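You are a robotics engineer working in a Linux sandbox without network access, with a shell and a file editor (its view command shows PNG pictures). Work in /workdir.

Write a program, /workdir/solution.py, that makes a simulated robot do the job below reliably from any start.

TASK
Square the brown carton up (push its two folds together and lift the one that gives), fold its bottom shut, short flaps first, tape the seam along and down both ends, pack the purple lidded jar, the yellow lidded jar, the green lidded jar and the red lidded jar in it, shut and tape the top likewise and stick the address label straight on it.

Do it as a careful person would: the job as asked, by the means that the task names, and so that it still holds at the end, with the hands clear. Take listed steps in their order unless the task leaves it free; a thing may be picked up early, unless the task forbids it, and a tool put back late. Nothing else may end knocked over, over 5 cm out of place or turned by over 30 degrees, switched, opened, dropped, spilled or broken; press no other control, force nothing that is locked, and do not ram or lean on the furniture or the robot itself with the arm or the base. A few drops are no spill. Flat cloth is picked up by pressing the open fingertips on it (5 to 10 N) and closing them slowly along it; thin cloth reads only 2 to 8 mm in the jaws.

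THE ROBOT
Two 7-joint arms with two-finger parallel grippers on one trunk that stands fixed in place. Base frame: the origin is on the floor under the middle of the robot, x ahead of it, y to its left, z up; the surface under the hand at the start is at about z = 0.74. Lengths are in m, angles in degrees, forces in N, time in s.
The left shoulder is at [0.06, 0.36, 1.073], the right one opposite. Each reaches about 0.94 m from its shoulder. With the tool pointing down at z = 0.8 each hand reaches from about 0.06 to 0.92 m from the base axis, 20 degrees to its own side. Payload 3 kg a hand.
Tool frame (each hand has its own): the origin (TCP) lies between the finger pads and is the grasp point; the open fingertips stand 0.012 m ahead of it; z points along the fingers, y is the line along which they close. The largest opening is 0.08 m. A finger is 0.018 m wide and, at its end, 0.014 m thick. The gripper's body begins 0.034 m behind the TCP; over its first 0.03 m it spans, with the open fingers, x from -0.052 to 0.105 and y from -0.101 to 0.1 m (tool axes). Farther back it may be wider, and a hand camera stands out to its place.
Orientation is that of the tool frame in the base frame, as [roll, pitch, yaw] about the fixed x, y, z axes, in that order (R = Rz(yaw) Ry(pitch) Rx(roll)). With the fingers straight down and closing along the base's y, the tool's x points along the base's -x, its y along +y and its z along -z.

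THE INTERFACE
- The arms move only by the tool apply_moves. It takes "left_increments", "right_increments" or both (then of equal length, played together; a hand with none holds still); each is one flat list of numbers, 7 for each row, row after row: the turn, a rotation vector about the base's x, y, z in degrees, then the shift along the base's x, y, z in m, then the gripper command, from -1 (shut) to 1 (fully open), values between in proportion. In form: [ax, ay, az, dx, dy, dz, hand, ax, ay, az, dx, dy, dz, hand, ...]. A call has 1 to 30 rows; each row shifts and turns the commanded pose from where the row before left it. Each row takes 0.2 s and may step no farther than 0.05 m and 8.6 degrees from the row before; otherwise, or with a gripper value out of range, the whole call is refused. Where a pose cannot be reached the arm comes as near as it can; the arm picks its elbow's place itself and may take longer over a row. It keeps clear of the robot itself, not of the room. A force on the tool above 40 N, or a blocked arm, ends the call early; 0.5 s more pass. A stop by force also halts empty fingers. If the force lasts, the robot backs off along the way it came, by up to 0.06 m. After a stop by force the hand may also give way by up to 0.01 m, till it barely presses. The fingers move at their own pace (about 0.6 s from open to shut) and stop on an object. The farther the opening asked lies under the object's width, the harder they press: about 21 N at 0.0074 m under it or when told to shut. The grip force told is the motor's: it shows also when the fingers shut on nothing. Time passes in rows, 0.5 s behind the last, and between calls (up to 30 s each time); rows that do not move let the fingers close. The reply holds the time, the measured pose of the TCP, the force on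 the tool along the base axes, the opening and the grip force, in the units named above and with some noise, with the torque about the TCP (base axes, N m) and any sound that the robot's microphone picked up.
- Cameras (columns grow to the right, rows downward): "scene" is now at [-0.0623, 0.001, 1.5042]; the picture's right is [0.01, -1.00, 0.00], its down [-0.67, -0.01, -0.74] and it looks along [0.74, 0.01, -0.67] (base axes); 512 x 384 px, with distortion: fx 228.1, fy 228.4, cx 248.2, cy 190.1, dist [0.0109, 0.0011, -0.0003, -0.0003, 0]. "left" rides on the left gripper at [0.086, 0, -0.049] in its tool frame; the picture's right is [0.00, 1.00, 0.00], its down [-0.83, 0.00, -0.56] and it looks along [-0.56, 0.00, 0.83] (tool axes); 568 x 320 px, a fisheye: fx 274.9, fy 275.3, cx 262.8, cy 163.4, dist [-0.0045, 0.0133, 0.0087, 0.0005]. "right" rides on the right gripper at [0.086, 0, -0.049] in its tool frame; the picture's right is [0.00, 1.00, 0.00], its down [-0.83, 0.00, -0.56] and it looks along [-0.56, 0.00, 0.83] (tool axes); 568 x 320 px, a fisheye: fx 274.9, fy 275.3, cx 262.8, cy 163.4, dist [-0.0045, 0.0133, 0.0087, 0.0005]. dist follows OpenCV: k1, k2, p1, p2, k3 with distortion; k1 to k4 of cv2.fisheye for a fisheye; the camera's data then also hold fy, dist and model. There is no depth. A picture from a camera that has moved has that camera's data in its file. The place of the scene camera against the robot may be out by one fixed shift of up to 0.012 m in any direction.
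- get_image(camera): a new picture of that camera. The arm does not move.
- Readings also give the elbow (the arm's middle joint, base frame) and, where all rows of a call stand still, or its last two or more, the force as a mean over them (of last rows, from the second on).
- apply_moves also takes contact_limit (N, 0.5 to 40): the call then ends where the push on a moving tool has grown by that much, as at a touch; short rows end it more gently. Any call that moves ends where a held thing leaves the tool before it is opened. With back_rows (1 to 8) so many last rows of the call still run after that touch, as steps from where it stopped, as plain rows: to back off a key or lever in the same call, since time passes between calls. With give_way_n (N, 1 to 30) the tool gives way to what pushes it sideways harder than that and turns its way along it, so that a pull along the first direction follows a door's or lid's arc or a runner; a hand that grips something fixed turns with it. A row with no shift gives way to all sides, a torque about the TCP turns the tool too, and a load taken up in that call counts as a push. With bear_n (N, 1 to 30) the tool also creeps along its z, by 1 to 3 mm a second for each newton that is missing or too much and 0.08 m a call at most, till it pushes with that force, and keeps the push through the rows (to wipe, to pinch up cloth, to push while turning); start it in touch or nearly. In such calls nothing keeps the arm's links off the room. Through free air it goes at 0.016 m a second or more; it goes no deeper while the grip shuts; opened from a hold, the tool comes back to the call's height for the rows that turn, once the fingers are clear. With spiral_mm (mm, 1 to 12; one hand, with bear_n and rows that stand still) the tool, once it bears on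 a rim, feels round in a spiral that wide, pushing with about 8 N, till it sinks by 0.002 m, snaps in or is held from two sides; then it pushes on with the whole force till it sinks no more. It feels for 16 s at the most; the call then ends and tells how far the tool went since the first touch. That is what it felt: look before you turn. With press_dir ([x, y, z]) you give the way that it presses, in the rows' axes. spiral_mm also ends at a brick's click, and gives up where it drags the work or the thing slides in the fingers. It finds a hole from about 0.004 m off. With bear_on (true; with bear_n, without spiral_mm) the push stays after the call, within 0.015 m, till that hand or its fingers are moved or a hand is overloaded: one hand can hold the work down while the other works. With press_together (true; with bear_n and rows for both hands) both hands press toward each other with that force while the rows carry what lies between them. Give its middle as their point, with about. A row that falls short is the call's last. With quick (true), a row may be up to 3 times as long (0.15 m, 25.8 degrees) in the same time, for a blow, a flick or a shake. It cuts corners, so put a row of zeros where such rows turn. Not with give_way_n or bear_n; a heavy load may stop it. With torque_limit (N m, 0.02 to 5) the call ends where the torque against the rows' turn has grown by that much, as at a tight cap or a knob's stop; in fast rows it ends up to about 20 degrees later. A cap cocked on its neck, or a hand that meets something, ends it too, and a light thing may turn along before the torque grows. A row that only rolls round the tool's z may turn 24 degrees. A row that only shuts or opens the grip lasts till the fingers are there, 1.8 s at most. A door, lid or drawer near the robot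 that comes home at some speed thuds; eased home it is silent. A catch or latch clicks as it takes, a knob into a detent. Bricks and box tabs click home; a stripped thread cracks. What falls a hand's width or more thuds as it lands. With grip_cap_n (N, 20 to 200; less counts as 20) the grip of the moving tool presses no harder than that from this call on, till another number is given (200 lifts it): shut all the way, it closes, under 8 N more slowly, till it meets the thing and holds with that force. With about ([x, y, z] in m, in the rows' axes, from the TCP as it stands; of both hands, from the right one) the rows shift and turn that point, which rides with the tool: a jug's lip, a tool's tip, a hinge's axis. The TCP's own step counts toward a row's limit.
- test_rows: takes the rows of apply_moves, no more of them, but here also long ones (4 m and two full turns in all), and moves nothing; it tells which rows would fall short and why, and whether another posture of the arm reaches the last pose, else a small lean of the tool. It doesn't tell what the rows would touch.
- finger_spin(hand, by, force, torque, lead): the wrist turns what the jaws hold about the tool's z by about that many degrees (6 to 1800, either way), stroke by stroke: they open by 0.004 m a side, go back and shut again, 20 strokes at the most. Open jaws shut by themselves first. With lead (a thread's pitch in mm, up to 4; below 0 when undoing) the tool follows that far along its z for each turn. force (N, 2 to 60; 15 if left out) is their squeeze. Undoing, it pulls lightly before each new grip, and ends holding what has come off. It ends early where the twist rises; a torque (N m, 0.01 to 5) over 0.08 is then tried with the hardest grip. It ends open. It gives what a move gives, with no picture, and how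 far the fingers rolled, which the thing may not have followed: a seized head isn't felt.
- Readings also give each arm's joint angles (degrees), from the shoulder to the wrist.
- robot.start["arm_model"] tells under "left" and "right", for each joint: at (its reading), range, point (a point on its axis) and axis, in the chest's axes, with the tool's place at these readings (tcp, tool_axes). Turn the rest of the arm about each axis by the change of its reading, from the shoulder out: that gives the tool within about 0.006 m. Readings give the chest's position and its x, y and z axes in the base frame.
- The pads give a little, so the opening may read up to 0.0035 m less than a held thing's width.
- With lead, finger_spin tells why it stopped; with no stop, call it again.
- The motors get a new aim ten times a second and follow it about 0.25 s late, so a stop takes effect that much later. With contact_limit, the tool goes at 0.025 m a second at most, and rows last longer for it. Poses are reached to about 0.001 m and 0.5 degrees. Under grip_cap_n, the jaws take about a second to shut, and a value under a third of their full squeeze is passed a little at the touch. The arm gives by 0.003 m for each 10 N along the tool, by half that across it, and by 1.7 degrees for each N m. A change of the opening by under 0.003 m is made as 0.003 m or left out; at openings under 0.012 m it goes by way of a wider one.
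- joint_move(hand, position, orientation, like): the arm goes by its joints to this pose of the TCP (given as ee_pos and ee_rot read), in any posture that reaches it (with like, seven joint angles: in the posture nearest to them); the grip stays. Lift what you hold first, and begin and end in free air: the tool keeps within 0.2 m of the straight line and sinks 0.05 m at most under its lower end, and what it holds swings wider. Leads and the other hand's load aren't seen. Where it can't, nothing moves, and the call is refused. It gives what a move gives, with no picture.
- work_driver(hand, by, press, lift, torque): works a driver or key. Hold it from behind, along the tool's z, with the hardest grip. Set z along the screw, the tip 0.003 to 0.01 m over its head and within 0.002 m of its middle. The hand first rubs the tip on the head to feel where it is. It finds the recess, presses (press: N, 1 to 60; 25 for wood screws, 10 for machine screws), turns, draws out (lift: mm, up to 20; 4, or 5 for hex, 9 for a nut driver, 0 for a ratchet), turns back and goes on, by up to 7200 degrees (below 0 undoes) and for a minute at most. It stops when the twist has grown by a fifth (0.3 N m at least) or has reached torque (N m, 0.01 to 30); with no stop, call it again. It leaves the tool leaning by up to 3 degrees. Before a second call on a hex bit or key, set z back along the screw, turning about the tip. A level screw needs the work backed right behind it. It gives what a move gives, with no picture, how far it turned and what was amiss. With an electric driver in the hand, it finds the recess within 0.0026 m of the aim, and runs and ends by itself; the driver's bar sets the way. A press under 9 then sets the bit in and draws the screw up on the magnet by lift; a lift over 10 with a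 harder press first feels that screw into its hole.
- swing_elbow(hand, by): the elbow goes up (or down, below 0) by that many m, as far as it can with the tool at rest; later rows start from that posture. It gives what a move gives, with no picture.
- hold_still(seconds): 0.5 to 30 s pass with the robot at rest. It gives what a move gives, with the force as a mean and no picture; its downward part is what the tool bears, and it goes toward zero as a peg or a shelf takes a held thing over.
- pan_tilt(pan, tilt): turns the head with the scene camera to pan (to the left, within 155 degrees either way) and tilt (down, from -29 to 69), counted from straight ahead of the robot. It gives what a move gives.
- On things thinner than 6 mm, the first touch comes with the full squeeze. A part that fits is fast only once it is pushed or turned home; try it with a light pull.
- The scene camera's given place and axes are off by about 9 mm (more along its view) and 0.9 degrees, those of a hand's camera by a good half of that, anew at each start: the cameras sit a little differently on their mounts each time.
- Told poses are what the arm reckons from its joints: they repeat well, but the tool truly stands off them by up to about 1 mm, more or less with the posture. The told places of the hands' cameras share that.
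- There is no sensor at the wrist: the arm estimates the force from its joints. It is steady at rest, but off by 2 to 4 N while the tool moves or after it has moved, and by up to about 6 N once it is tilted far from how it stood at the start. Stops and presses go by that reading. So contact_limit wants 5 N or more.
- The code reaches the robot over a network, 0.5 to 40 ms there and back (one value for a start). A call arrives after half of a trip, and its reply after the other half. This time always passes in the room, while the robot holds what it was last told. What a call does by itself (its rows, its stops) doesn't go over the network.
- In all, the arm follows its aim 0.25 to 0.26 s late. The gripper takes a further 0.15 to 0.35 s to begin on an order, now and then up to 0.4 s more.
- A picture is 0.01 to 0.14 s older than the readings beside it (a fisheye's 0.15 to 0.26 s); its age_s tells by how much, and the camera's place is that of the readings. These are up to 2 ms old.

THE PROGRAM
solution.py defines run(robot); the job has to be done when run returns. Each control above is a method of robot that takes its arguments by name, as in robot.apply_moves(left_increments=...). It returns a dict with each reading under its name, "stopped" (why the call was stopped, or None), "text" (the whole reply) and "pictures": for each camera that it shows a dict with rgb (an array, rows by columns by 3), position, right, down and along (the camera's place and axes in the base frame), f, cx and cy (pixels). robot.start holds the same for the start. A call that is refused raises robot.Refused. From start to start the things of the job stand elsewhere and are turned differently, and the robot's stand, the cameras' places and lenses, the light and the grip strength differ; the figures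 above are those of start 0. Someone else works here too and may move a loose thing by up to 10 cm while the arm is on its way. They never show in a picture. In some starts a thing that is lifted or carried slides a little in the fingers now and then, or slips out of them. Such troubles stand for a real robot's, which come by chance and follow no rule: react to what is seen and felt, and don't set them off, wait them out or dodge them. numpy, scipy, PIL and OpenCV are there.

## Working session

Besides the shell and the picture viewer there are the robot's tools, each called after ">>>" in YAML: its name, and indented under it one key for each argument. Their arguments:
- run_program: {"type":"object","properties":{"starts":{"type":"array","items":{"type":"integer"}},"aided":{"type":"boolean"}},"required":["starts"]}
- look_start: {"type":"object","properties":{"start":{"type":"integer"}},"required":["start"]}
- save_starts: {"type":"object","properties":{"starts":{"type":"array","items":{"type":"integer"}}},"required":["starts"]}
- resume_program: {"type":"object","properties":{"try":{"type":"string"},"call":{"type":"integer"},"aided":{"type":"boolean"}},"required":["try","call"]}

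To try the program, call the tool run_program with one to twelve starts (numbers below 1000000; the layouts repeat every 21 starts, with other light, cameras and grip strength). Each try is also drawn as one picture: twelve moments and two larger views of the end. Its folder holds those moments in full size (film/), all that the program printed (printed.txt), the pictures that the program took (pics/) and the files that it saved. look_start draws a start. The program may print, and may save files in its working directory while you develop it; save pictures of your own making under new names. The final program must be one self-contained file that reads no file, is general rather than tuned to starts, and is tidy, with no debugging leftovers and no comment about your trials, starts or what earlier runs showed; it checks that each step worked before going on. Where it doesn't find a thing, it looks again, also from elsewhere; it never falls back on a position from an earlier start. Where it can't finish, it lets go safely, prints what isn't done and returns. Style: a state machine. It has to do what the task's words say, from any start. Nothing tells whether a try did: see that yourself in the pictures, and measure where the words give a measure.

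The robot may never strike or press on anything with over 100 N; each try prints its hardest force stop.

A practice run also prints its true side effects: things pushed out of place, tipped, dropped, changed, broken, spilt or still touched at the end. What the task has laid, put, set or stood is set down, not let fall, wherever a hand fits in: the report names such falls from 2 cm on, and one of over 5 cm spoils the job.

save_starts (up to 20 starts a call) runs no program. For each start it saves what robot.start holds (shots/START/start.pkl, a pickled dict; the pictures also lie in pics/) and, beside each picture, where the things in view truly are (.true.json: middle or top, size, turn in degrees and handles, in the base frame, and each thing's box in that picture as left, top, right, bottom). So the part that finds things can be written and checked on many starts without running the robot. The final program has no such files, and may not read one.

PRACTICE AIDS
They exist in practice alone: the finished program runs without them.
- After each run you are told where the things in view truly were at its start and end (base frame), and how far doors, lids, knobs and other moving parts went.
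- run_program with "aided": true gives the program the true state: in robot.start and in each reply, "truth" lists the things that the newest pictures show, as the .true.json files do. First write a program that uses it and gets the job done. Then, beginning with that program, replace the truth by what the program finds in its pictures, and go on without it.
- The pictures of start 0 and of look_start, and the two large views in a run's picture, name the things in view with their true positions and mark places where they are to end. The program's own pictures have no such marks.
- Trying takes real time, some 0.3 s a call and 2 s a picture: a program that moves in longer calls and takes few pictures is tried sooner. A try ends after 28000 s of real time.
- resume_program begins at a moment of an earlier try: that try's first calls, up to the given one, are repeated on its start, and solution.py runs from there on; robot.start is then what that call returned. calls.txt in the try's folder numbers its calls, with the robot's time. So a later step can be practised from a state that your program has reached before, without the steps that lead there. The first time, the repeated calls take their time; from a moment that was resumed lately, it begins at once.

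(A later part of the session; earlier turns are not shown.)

View /workdir/tmp/a.png

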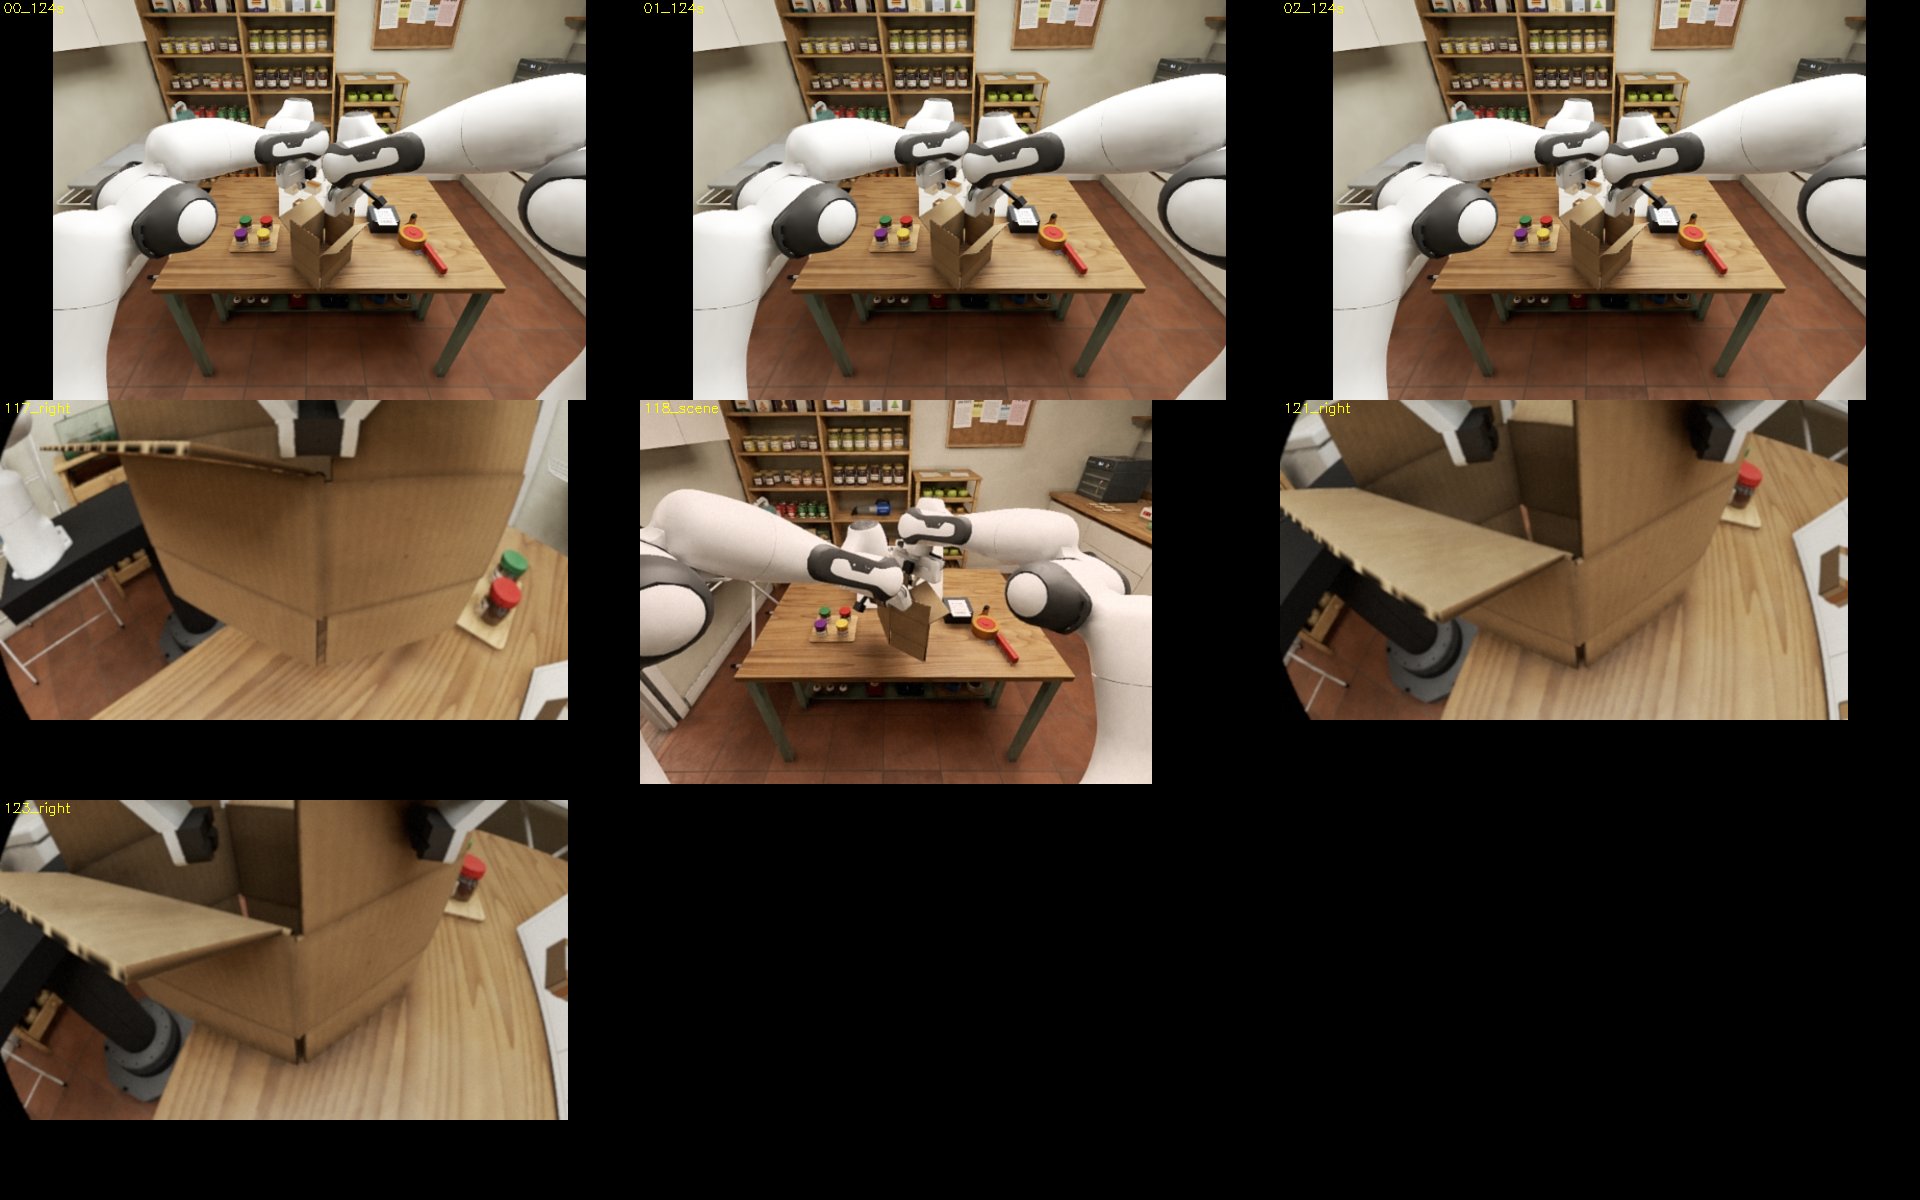

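```bash
cd /workdir; ls; ls exp tools runs; cat tools/lib0.py
```

```text
exp
pics
runs
shots
solution.py
start0
tmp
tools
exp:
e1.py
e10.py
e11.py
e12.py
e13.py
e14.py
e15.py
e2.py
e3.py
e4.py
e5.py
e6.py
e7.py
e8.py
e9.py

runs:
002_start1
004_start19
005_start19
006_start20
007_start19
008_start19
009_start19
010_start19
011_start19
012_start19
013_start19
014_start19
015_start19
016_start19
017_start19
018_start19
019_start19
020_start19
021_start19

tools:
kin.py
last.sh
lib0.py
log.sh
logp.py
mk.sh
mont.py
starts.py
import math, json
import numpy as np, cv2
from scipy.spatial.transform import Rotation as Rot

def V(*a): return np.array(a, float)
def unit(v): v=np.asarray(v,float); return v/np.linalg.norm(v)
def rot(axis, deg): return Rot.from_rotvec(unit(axis)*math.radians(deg)).as_matrix()
X,Y,Z=np.eye(3)
def frame(z, x):
    z=unit(z); x=unit(np.asarray(x,float)-z*np.dot(x,z)); return np.column_stack([x,np.cross(z,x),z])
DOWN=frame(-Z,-X)

class Bot:
    def __init__(s, robot):
        s.r=robot; s.last=robot.start; s.truth=robot.start.get('truth')
        s.grip={h:min(1,max(-1,robot.start[h+'_finger_gap']/0.04-1)) for h in('left','right')}
        for h in s.grip:
            if robot.start[h+'_gripper_force']>5: s.grip[h]=-1
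        s.cmd={}
        s.sync()
    def sync(s,hands=('left','right')):
        for h in hands: s.cmd[h]=s.pose(h)
    def pose(s,h): return V(*s.last[h+'_ee_pos']), Rot.from_euler('xyz',s.last[h+'_ee_rot'],degrees=True).as_matrix()
    def force(s,h): return V(*s.last[h+'_wrist_force'])
    def take(s,r):
        s.last={**s.last,**r}
        if r.get('truth'): s.truth=r['truth']
        return r
    def go(s,left=None,right=None,step=0.04,turn=7,**kw):
        """left/right: list of (pos,R,grip) waypoints; None entries keep."""
        ways={h:w for h,w in(('left',left),('right',right)) if w}
        ways={h:([w] if isinstance(w,tuple) else w) for h,w in ways.items()}
        n=max(len(w) for w in ways.values())
        rows={h:[] for h in ways}; cur={h:(*s.cmd[h],s.grip[h]) for h in ways}
        for i in range(n):
            seg={}; k=1
            for h,w in ways.items():
                t=w[i] if i<len(w) else (None,None,None)
                t=tuple(t)+(None,)*(3-len(t))
                t=tuple(c if a is None else a for a,c in zip(t,cur[h]))
                d=t[0]-cur[h][0]; rv=Rot.from_matrix(t[1]@cur[h][1].T).as_rotvec(degrees=True)
                k=max(k,math.ceil(np.linalg.norm(d)/step-1e-6),math.ceil(np.linalg.norm(rv)/turn-1e-6)); seg[h]=(d,rv,t)
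            for h,(d,rv,t) in seg.items():
                rows[h]+=[[*(rv/k),*(d/k),t[2]]]*k; cur[h]=t
        N=len(next(iter(rows.values())))
        for a in range(0,N,30):
            r=s.take(s.r.apply_moves(**{h+'_increments':[float(x) for row in rows[h][a:a+30] for x in row] for h in rows},**kw))
            if r['stopped']:
                print('STOP',r['stopped']); s.sync(ways)
                for h in ways: s.grip[h]=cur[h][2]
                return r
        for h in ways:
            s.cmd[h]=cur[h][:2]; s.grip[h]=cur[h][2]
            e=np.linalg.norm(s.pose(h)[0]-s.cmd[h][0])
            short=[l for l in r['text'].split('\n') if l.startswith(h) and 'reach' in l]
            if short or e>0.03: print('off',h,round(e,4),short)
            if short: s.sync([h])
        return r
    def pic(s,c):
        r=s.take(s.r.get_image(camera=c)); return r['pictures'][c]
    def show(s,tag=''):
        l=s.last
        print(tag,'t',l['time'],*[f"\n   {h}: {l[h+'_ee_pos']} {l[h+'_ee_rot']} F{l[h+'_wrist_force']} gap {l[h+'_finger_gap']} gf {l[h+'_gripper_force']} q{l[h+'_joint angles']}" for h in('left','right')])

CAM_P=V(0.086,0,-0.049); CAM_A=unit([-0.5623,0,0.8269]); CAM_D=unit([-0.8269,0,-0.5623])
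def look_from(eye,target,down):
    """tool pose that puts the hand camera at eye, looking at target, with the picture's down about `down`"""
    a=unit(target-eye); d=unit(down-a*np.dot(a,down)); r=np.cross(d,a)
    R=np.column_stack([r,d,a])@np.column_stack([Y,CAM_D,CAM_A]).T
    return eye-R@CAM_P,R

def T(b,name):
    for t in b.truth:
        if t['name']==name: return t
class Cam:
    def __init__(s,d):
        s.p=V(*d['position']); s.R=np.column_stack([d['right'],d['down'],d['along']])
        u,_,vt=np.linalg.svd(s.R); s.R=u@vt
        s.K=np.array([[d['f'],0,d['cx']],[0,d.get('fy',d['f']),d['cy']],[0,0,1]]); s.D=V(*d['dist']); s.fish=d['model']=='fisheye'
        s.rgb=d.get('rgb')
    def px(s,P):
        P=np.asarray(P,float); q=(P.reshape(-1,3)-s.p)@s.R
        if s.fish:
            r=np.hypot(q[:,0],q[:,1]); t=np.arctan2(r,q[:,2]); t2=t*t
            k=t*(1+t2*(s.D[0]+t2*(s.D[1]+t2*(s.D[2]+t2*s.D[3]))))/np.maximum(r,1e-9)
            x,y=q[:,0]*k,q[:,1]*k
        else:
            z=np.maximum(q[:,2],1e-3); a,b=q[:,0]/z,q[:,1]/z; r2=a*a+b*b; k=1+r2*(s.D[0]+r2*s.D[1])
            x=a*k+2*s.D[2]*a*b+s.D[3]*(r2+2*a*a); y=b*k+s.D[2]*(r2+2*b*b)+2*s.D[3]*a*b
        return np.stack([s.K[0,0]*x+s.K[0,2],s.K[1,1]*y+s.K[1,2]],-1).reshape(P.shape[:-1]+(2,))
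    def ray(s,uv):
        uv=np.asarray(uv,float); a=uv.reshape(-1,1,2)
        n=(cv2.fisheye.undistortPoints(a,s.K,s.D) if s.fish else cv2.undistortPoints(a,s.K,s.D)).reshape(-1,2)
        d=np.c_[n,np.ones(len(n))]@s.R.T
        return (d/np.linalg.norm(d,axis=1,keepdims=True)).reshape(uv.shape[:-1]+(3,))
    def on(s,uv,z):
        d=s.ray(uv); return s.p+d*((z-s.p[2])/d[...,2:3])
    def flat(s,o,ex,ey,w,h,res=0.001):
        """picture of the plane through o (its middle); ex to the right, ey downward"""
        u=(np.arange(round(w/res))+0.5)*res-w/2; v=(np.arange(round(h/res))+0.5)*res-h/2
        m=s.px(o+u[None,:,None]*ex+v[:,None,None]*ey).astype(np.float32)
        return cv2.remap(s.rgb,m[...,0],m[...,1],cv2.INTER_CUBIC)
def load(path):
    d=json.load(open(path[:-4]+'.json')); d['rgb']=cv2.imread(path)[...,::-1].copy(); return Cam(d)

SEEN={}
def tr(b,*cams,tag=''):
    """take pictures and print the carton's true state"""
    D={}
    for c in cams or ('scene',):
        b.pic(c)
        for t in b.truth: D[t['name']]=t
    SEEN.update(D)
    c=D.get('brown carton',{})
    s=f"[{tag}] t={b.last['time']} c={c.get('centre')} yaw={c.get('yaw')} tilt={c.get('tilt')} "
    s+=' '.join(''.join(w[0] for w in n.split()[2:]).replace('bw','BW')+('(back)' if 'back' in n else '')[:0]+'='+str(t['now']) for n,t in sorted(D.items()) if 'now' in t and 'carton' in n)
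    for n,t in D.items():
        if 'tape' in n and 'gun' not in n: s+=f'\n     {t}'
    print(s); return D
def ff(b,tag=''):
    print(f"   {tag} "+' | '.join(f"{h[0]} {b.last[h+'_ee_pos']} F{b.last[h+'_wrist_force']} g{b.last[h+'_finger_gap']}" for h in('left','right')))
def tilt(dirn,t,cam):
    """tool leaning t degrees from straight down toward horizontal direction dirn; camera side cam"""
    return frame(-Z*math.cos(math.radians(t))+unit(dirn)*math.sin(math.radians(t)),cam)
def tr(b,*cams,tag=''):
    """take pictures and print the carton's true state"""
    D={}
    for c in cams or ('scene',):
        b.pic(c)
        for t in b.truth: D[t['name']]=t
    SEEN.update(D)
    c=D.get('brown carton',{}); i=D.get('brown carton inside',{})
    s=f"[{tag}] t={b.last['time']} c={c.get('centre')} yaw={c.get('yaw')} tilt={c.get('tilt')} in={i.get('top')} "
    s+=' '.join(''.join(w[0] if w!='back' else 'k' for w in n.split()[2:])+'='+str(round(t['now'])) for n,t in sorted(D.items()) if 'now' in t and 'carton' in n)
    for n,t in D.items():
        if 'tape' in n and 'gun' not in n: s+=f'\n     {t}'
    print(s); return D
def jm(b,h,p,R,like=None):
    kw={'like':[float(a) for a in like]} if like is not None else {}
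    r=b.take(b.r.joint_move(hand=h,position=[float(a) for a in p],orientation=[float(a) for a in Rot.from_matrix(R).as_euler('xyz',degrees=True)],**kw))
    b.cmd[h]=(np.array(p,float),R)
    if r['stopped']: print('STOP jm',r['stopped']); b.sync([h])
def qq(b,h,tag=''): print('   ',tag,h[0],b.last[h+'_ee_pos'],b.last[h+'_ee_rot'],'q',[round(a) for a in b.last[h+'_joint angles']],'F',b.last[h+'_wrist_force'],'T',b.last[h+'_wrist_torque'],b.last[h+'_finger_gap'])
def sind(a): return math.sin(math.radians(a))
def cosd(a): return math.cos(math.radians(a))
def fpose(H,o,phi,r,side,lean,off=0.0):
    """fingertip on a flap: hinge middle H, outward o, angle phi (inward +), side +1 outer face / -1 inner; lean outward"""
    d=-sind(phi)*o+cosd(phi)*Z; n=cosd(phi)*o+sind(phi)*Z
    R=frame(-Z*cosd(lean)-o*sind(lean),o)
    return H+r*d+side*(0.011+off)*n-0.003*R[:,2],R
def hinges(D,hz=0.9115):
    P={k:V(*D[f'brown carton {k} wall' if k!='front' else 'brown carton']['centre']) for k in('front','back','left','right')}
    C=sum(P.values())/4; out={}
    for k,o in(('front','back'),('back','front'),('left','right'),('right','left')):
        e=P['left']-P['right'] if k in('front','back') else P['front']-P['back']
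        n=unit(np.cross(e,Z)); n*=np.sign(n@(P[k]-P[o]))
        out[k]=(V(*P[k][:2],hz-(0.0035 if k in('left','right') else 0)),n)
    return out
def epose(H,o,phi,lap,lean,off=0.0):
    """finger's inner side on the free edge of a splayed flap, the tip lap below it"""
    R=frame(-Z*cosd(lean)-o*sind(lean),o)
    return H+0.07*(-sind(phi)*o+cosd(phi)*Z)+(0.0105+off)*R[:,0]+(lap-0.012)*R[:,2],R
def catch(H,o): return [epose(H,o,p,l,8) for p,l in((-66,0.034),(-55,0.031),(-42,0.027),(-30,0.023),(-15,0.018))]
```

```bash
cd /workdir; for f in exp/e7.py exp/e11.py exp/e12.py exp/e13.py exp/e15.py; do echo "=== $f"; cat $f; done; cat tools/mk.sh tools/log.sh tools/last.sh
```

```text
=== exp/e7.py
def run(robot):
    b=Bot(robot)
    x,c=0.615,0.0
    b.go(right=(V(0.75,-0.04,0.85),DOWN),left=(V(0.55,0.3,0.95),DOWN,-1))
    b.go(right=(V(0.75,-0.04,0.775),DOWN)); b.go(right=(V(0.75,-0.04,0.76),DOWN),step=0.005)
    b.go(right=(V(x,-0.06,0.76),DOWN),step=0.02)
    b.go(right=[(V(x,-0.06,0.80),DOWN),(V(x,c-0.262,0.79),DOWN,-1)],left=[(None,),(V(x,c+0.12,0.79),DOWN)])
    D=tr(b,'left','right'); x,c,_=D['brown carton']['centre']
    b.go(right=(V(x,c-0.258,0.762),),left=(V(x,c+0.118,0.762),),step=0.02)
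    b.go(right=(V(x,c-0.258,0.7525),),left=(V(x,c+0.118,0.7515),),step=0.004); ff(b,'down')
    def rpos(th,sq):
        a=math.radians(th); return V(x,c-0.109-0.14*math.cos(a)+sq,0.7525+0.14*(math.sin(a)-0.035)),DOWN
    def lpose(t,sq):
        R=rot(X,-t)@DOWN
        return V(x,c+0.1237-sq,0.7398)-R@V(0,0.014,0.012),R
    for th,t,sq in ((2,0,0.0),(2,0,0.009),(5,0,0.009),(10,0,0.009),(15,0,0.009),(20,0,0.008),(25,7,0.006),(30,12,0.005),(36,16,0.005),(42,19,0.005),(48,21,0.005),(55,24,0.005)):
        b.go(left=lpose(t,sq),right=rpos(th,sq),step=0.005,turn=2); ff(b,th); tr(b,'right')
    b.go(right=[rpos(th,0.0) for th in (50,40,30,22)],step=0.01)
    b.go(left=(b.cmd['left'][0]+V(0,0.02,0.01),),right=(b.cmd['right'][0]+V(0,-0.03,0),)); ff(b)
    b.go(left=(V(0.55,0.14,0.9),DOWN))
    D=tr(b,'left','right'); x,c,_=D['brown carton']['centre']
    RP=frame(X,-Y); p=V(x-0.0505-0.07+0.015,c-0.03,0.742)
    b.go(left=[(V(0.45,0.05,0.88),frame(X-Z,-Y),-0.5),(p-0.06*X,RP)]); b.show(); tr(b,'left','scene')
    b.go(left=(p,RP),step=0.015); b.go(left=[(None,None,-1)]*3); b.show('pinch'); tr(b,'left','right')
    def rp2(th):
        a=math.radians(th); h=0.14*math.sin(a); z=h-0.02
        y=-0.14*math.cos(a) if th<90 else -z/math.tan(a)
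        return V(x,c-0.095-0.014-0.003+y,0.742+max(0.0,z)+0.012),DOWN
    for th in (25,40,60,80,95,110,120):
        b.go(right=rp2(th),step=0.012); ff(b,th); tr(b,'right')
    b.go(right=[rp2(100),rp2(80)],step=0.015); b.go(right=(b.cmd['right'][0]+V(0,-0.03,0.06),)); tr(b,'right','scene'); b.show()
=== exp/e11.py
def run(robot):
    b=Bot(robot); b.grip={'left':-1,'right':-1}
    x,c=0.617,-0.001
    RP=frame(X,Y); p=V(x-0.0505-0.07+0.015,c-0.015,0.742)
    b.go(left=(V(0.45,0.1,0.92),DOWN,-0.6))
    jm(b,'left',p+V(-0.06,0,0.03),RP,[65,54,-7,116,-118,80,84]); qq(b,'left')
    b.go(left=(p-0.04*X,RP))
    b.go(left=(p,RP),step=0.015); b.go(left=[(None,None,-1)]*3); qq(b,'left','pinch')
    def rp2(th):
        a=math.radians(th); h=0.14*math.sin(a); z=h-0.025
        if th<90: return V(x-0.02,c-0.112-0.14*math.cos(a),0.754+max(0.0,z)),DOWN
        return V(x-0.02,c-0.110-0.11*math.cos(a),0.754+0.11*math.sin(a)+0.003*(th-90)/60),DOWN
    b.go(right=[rp2(t) for t in (20,30,42,55,70,85,100,112,125,132)],step=0.015); tr(b,'right',tag='132'); b.take(robot.hold_still(seconds=20)); ff(b)
    b.go(right=[rp2(t) for t in (120,100,80,70)]+[(V(0.6,-0.3,1.0),DOWN)],step=0.03); tr(b,'right',tag='rest')
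    p0,R0=b.cmd['left']
    b.go(left=[(p0+V(0.06*math.sin(a),0,0.04+0.226*math.sin(a)),rot(Y,math.degrees(a))@R0) for a in np.radians([0,15,30,45,60,75,90])]); qq(b,'left')
    d=40; u=rot(Z,-d)@X; v=np.cross(Z,u); C=V(0.66,-0.03,0)
    R=rot(Z,90-d)@rot(Y,90)@R0
    b.go(left=(C-0.072*v-0.015*(R[:,0])+V(0,0,0.985),R)); qq(b,'left')
    b.go(left=(V(*b.cmd['left'][0][:2],0.9705),),step=0.005); qq(b,'left')
    b.go(left=[(None,None,-0.3)]*3); b.go(left=(b.cmd['left'][0]+0.08*Z,)); tr(b,'left','right','scene')
    b.take(robot.hold_still(seconds=20)); tr(b,'left')
=== exp/e12.py
def run(robot):
    b=Bot(robot)
    D=tr(b,'left','right','scene'); H=hinges(D)
    def both(l,r,phis,rad,side,lean,off=0,**kw):
        b.go(left=[fpose(*H[l],p,rad,side,lean,off)+(-1,) for p in phis],right=[fpose(*H[r],p,rad,side,lean,off)+(-1,) for p in phis],**kw)
    def up(h,dz): return (b.cmd[h][0]+dz*Z,)
    pl=fpose(*H['back'],0,0.055,-1,20,0.005); pr=fpose(*H['front'],0,0.055,-1,20,0.005)
    b.go(left=[(V(0.68,0.1,1.08),DOWN,-1),(pl[0]+0.06*Z,pl[1])],right=[(V(0.58,-0.25,1.08),DOWN,-1),(pr[0]+0.06*Z,pr[1])]); qq(b,'left'); qq(b,'right')
    both('back','front',[0],0.055,-1,20,0.005,step=0.02); qq(b,'left'); qq(b,'right'); tr(b,'left','scene')
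    for ph,lean in ((-20,15),(-45,5),(-70,0),(-90,0)):
        both('back','front',[ph+10,ph],0.052,-1,lean,step=0.015); ff(b,ph); tr(b,'left')
    both('back','front',[-70,-45],0.052,-1,0,step=0.02); b.go(left=up('left',0.07),right=up('right',0.07)); tr(b,'left',tag='rest')
    both('back','front',[-45,-70,-90],0.052,-1,0,step=0.02); b.take(robot.hold_still(seconds=8))
    both('back','front',[-70,-45],0.052,-1,0,step=0.02); b.go(left=up('left',0.09),right=up('right',0.09)); tr(b,'left','right','scene',tag='rest')
=== exp/e13.py
def run(robot):
    b=Bot(robot)
    D=tr(b,'left','right','scene'); H=hinges(D)
    def both(l,r,phis,rad,side,lean,off=0,**kw):
        b.go(left=[fpose(*H[l],p,rad,side,lean,off)+(-1,) for p in phis],right=[fpose(*H[r],p,rad,side,lean,off)+(-1,) for p in phis],**kw)
    def up(h,dz): return (b.cmd[h][0]+dz*Z,)
    pl=fpose(*H['left'],0,0.055,1,15,0.008); pr=fpose(*H['right'],0,0.055,1,15,0.008)
    b.go(left=[(V(0.66,0.14,1.04),rot(Z,-90)@DOWN),(pl[0]+0.06*Z,pl[1])],right=[(V(0.66,-0.22,1.04),rot(Z,90)@DOWN),(pr[0]+0.06*Z,pr[1])]); qq(b,'left'); qq(b,'right')
    both('left','right',[0],0.055,1,15,0.008,step=0.02); qq(b,'left'); qq(b,'right'); tr(b,'left','scene')
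    for ph,r in ((20,0.053),(45,0.05),(70,0.048),(90,0.045)):
        both('left','right',[ph-10,ph],r,1,15,step=0.015); ff(b,ph); tr(b,'left')
    b.take(robot.hold_still(seconds=8))
    both('left','right',[70,40],0.05,1,15,step=0.02);  tr(b,'left',tag='rest')
    for ph,r in ((70,0.048),(90,0.045),(105,0.042),(118,0.04),(130,0.038)):
        both('left','right',[ph],r,1,12,step=0.015); ff(b,ph); tr(b,'left')
    b.take(robot.hold_still(seconds=8))
    both('left','right',[110,90,60],0.045,1,15,step=0.02); b.go(left=up('left',0.09),right=up('right',0.09)); tr(b,'left','right','scene',tag='rest')
=== exp/e15.py
def run(robot):
    b=Bot(robot)
    D=tr(b,'left','right','scene'); H=hinges(D)
    def both(l,r,phis,rad,side,lean,off=0,**kw):
        b.go(left=[fpose(*H[l],p,rad,side,lean,off)+(-1,) for p in phis],right=[fpose(*H[r],p,rad,side,lean,off)+(-1,) for p in phis],**kw)
    def up(h,dz): return (b.cmd[h][0]+dz*Z,)
    pl=fpose(*H['left'],0,0.055,1,15,0.008); pr=fpose(*H['right'],0,0.055,1,15,0.008)
    b.go(left=[(V(0.66,0.14,1.04),rot(Z,-90)@DOWN),(pl[0]+0.06*Z,pl[1])],right=[(V(0.66,-0.22,1.04),rot(Z,90)@DOWN),(pr[0]+0.06*Z,pr[1])])
    both('left','right',[0],0.055,1,15,0.008,step=0.02)
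    both('left','right',[10,20,33,45,58,70,82],0.05,1,15,step=0.012); ff(b); tr(b,'left')
    b.take(robot.hold_still(seconds=8))
    both('left','right',[60,40],0.05,1,15,step=0.02); b.go(left=up('left',0.08),right=up('right',0.08)); D=tr(b,'left','right','scene',tag='rest'); H=hinges(D)
    Hb,ob=H['back']; Hf,of=H['front']; C=(Hb+Hf)/2
    e=epose(Hb,ob,-66,0.034,8,0.012); R=frame(-Z*cosd(5)-of*sind(5),of); P=C+0.04*of
    b.go(left=[(V(0.66,0.14,1.04),rot(Z,-90)@DOWN),(V(*e[0][:2],1.03),e[1])],right=[(V(0.66,-0.16,1.04),rot(Z,90)@DOWN,1),(P+0.09*Z,R)])
    for h in (0.05,0.035,0.02,0.009):
        b.go(right=(P+h*Z,R),step=0.008); ff(b,h); tr(b,'right')
    b.go(left=e,step=0.02)
    for w in catch(Hb,ob):
        b.go(left=w,step=0.01); ff(b)
    tr(b,'right')
    for ph,r,lean in ((0,0.055,10),(12,0.053,12),(24,0.05,15),(36,0.05,18),(50,0.048,20),(65,0.046,22),(80,0.045,24),(90,0.045,24)):
        res=b.go(left=fpose(Hb,ob,ph,r,1,lean),step=0.008); ff(b,ph); tr(b,'right')
        if res['stopped'] or abs(b.force('left')).max()>22: return
    e=epose(Hf,of,-66,0.034,8,0.012)
    b.go(right=[(P+0.07*Z,R),(V(*e[0][:2],0.99),e[1],-1)]); D=tr(b,'right','left')
    b.go(right=e,step=0.02)
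    for w in catch(Hf,of):
        b.go(right=w,step=0.01); ff(b)
    tr(b,'left')
    for ph,r,lean in ((0,0.055,10),(24,0.05,15),(36,0.05,18),(50,0.048,20),(65,0.046,22),(80,0.045,24),(90,0.045,24)):
        res=b.go(right=fpose(Hf,of,ph,r,1,lean),step=0.008); ff(b,ph); tr(b,'left')
        if res['stopped'] or abs(b.force('right')).max()>22: return
    b.take(robot.hold_still(seconds=10))
    both('back','front',[70,50],0.045,1,22,step=0.02); b.go(left=up('left',0.07),right=up('right',0.07)); tr(b,'left','right','scene',tag='rest')
#!/bin/bash
# mk.sh exp.py : builds solution.py from the lib and an experiment
cat tools/lib0.py tools/logp.py "$@" > solution.py
#!/bin/bash
R=$(ls -d /workdir/runs/* | tail -1); echo $R $(date +%T); cat $(find $R -name log.txt) | cut -c1-${1:-260}
#!/bin/bash
# last.sh cols scale [skip] : montage of the last run's pictures
R=$(ls -d /workdir/runs/* | tail -1); echo $R
python3 /workdir/tools/mont.py /workdir/tmp/a.png $1 $2 $(ls $R/pics/*.png | tail -n +${3:-4} | sed -E 's/(left|right).png$/\1.png:r/')
```

```bash
cd /workdir; ls start0/pics runs/021_start19 runs/021_start19/* | head -80; cat start0/pics/000_scene.true.json 2>/dev/null | head -5; cat tools/kin.py
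```

```text
runs/021_start19/calls.txt
runs/021_start19/film.png
runs/021_start19/log.txt
runs/021_start19/printed.txt
runs/021_start19/solution.py

runs/021_start19:
calls.txt
film
film.png
log.txt
pics
printed.txt
solution.py

runs/021_start19/film:
00_124s.png
01_124s.png
02_124s.png
03_131s.png
04_139s.png
05_141s.png
06_141s.png
07_150s.png
08_159s.png
09_167s.png
10_176s.png
11_178s.png

runs/021_start19/pics:
103_scene.json
103_scene.png
104_left.json
104_left.png
105_right.json
105_right.png
106_scene.json
106_scene.png
111_left.json
111_left.png
116_left.json
116_left.png
117_right.json
117_right.png
118_scene.json
118_scene.png
121_right.json
121_right.png
123_right.json
123_right.png
125_right.json
125_right.png
127_right.json
127_right.png
135_right.json
135_right.png
137_right.json
137_right.png
140_right.json
140_right.png
142_right.json
142_right.png
144_right.json
144_right.png
146_right.json
146_right.png
148_right.json
148_right.png
150_right.json
150_right.png
152_right.json
152_right.png
154_right.json
154_right.png
155_left.json
155_left.png
163_left.json
163_left.png
165_left.json
165_left.png
import pickle,numpy as np,math,sys
sys.path.insert(0,'/workdir/tools')
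from lib0 import *
AM=pickle.load(open('/workdir/shots/0/start.pkl','rb'))['arm_model']
CH=V(0,0,1.073)
def rod(a,t):
    K=np.array([[0,-a[2],a[1]],[a[2],0,-a[0]],[-a[1],a[0],0]]); return np.eye(3)+math.sin(t)*K+(1-math.cos(t))*K@K
M={h:dict(at=V(*m['at']),lo=V(*[r[0] for r in m['range']]),hi=V(*[r[1] for r in m['range']]),P=np.array(m['point']),A=np.array([unit(a) for a in m['axis']]),tcp=V(*m['tcp']),R=np.array(m['tool_axes']).T) for h,m in AM.items()}
def fk(h,q):
    m=M[h]; R=np.eye(3); t=np.zeros(3); P=[];A=[]
    for i in range(7):
        P.append(R@m['P'][i]+t+CH); A.append(R@m['A'][i])
        Ri=rod(m['A'][i],math.radians(q[i]-m['at'][i]))
        t=t+R@(m['P'][i]-Ri@m['P'][i]); R=R@Ri
    return R@m['tcp']+t+CH,R@m['R'],np.array(P),np.array(A)
def ik(h,p,R,q0,it=80,center=0.05):
    m=M[h]; q=np.array(q0,float); mid=(m['lo']+m['hi'])/2; rg=(m['hi']-m['lo'])/2
    for k in range(it):
        pp,RR,P,A=fk(h,q)
        e=np.r_[p-pp,0.3*Rot.from_matrix(R@RR.T).as_rotvec()]
        J=np.vstack([np.cross(A,pp-P).T,0.3*A.T])
        Jp=J.T@np.linalg.inv(J@J.T+1e-4*np.eye(6))
        u=(q-mid)/rg
        dq=Jp@e
        if k<it-10: dq+=(np.eye(7)-Jp@J)@(-center*4*u**5)
        dq*=min(1,0.3/max(1e-9,np.abs(dq).max()))
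        q=np.clip(q+np.degrees(dq),m['lo'],m['hi'])
    pp,RR,P,A=fk(h,q)
    return q,np.linalg.norm(p-pp)+0.3*Rot.from_matrix(R@RR.T).magnitude()
def margin(h,q): return np.minimum(q-M[h]['lo'],M[h]['hi']-q)
HOME={'left':V(-1.1,-6.3,-0.1,122.6,0,63.7,-1.3),'right':V(8.8,1.4,4.7,113.6,0,65,13.4)}
def best(h,p,R,n=12,seed=0):
    rng=np.random.default_rng(seed); out=[]
    for i in range(n):
        q0=HOME[h]+(rng.normal(0,1,7)*[40,25,40,30,70,40,80] if i else 0)
        q,e=ik(h,p,R,np.clip(q0,M[h]['lo'],M[h]['hi']))
        if e<2e-3: out.append((margin(h,q).min(),q))
    return sorted(out,key=lambda a:-a[0])
if __name__=='__main__':
    np.set_printoptions(precision=3,suppress=True)
    print(fk('right',[29.0, 71.0, -0.1, 27.2, -17.8, 55.2, 35.8])[0],[0.8565, 0.0381, 0.9836])
    print(fk('right',[0,0,0,0,0,0,0])[:3])
    print(fk('left',[0,0,0,90,0,90,0])[:3])
```

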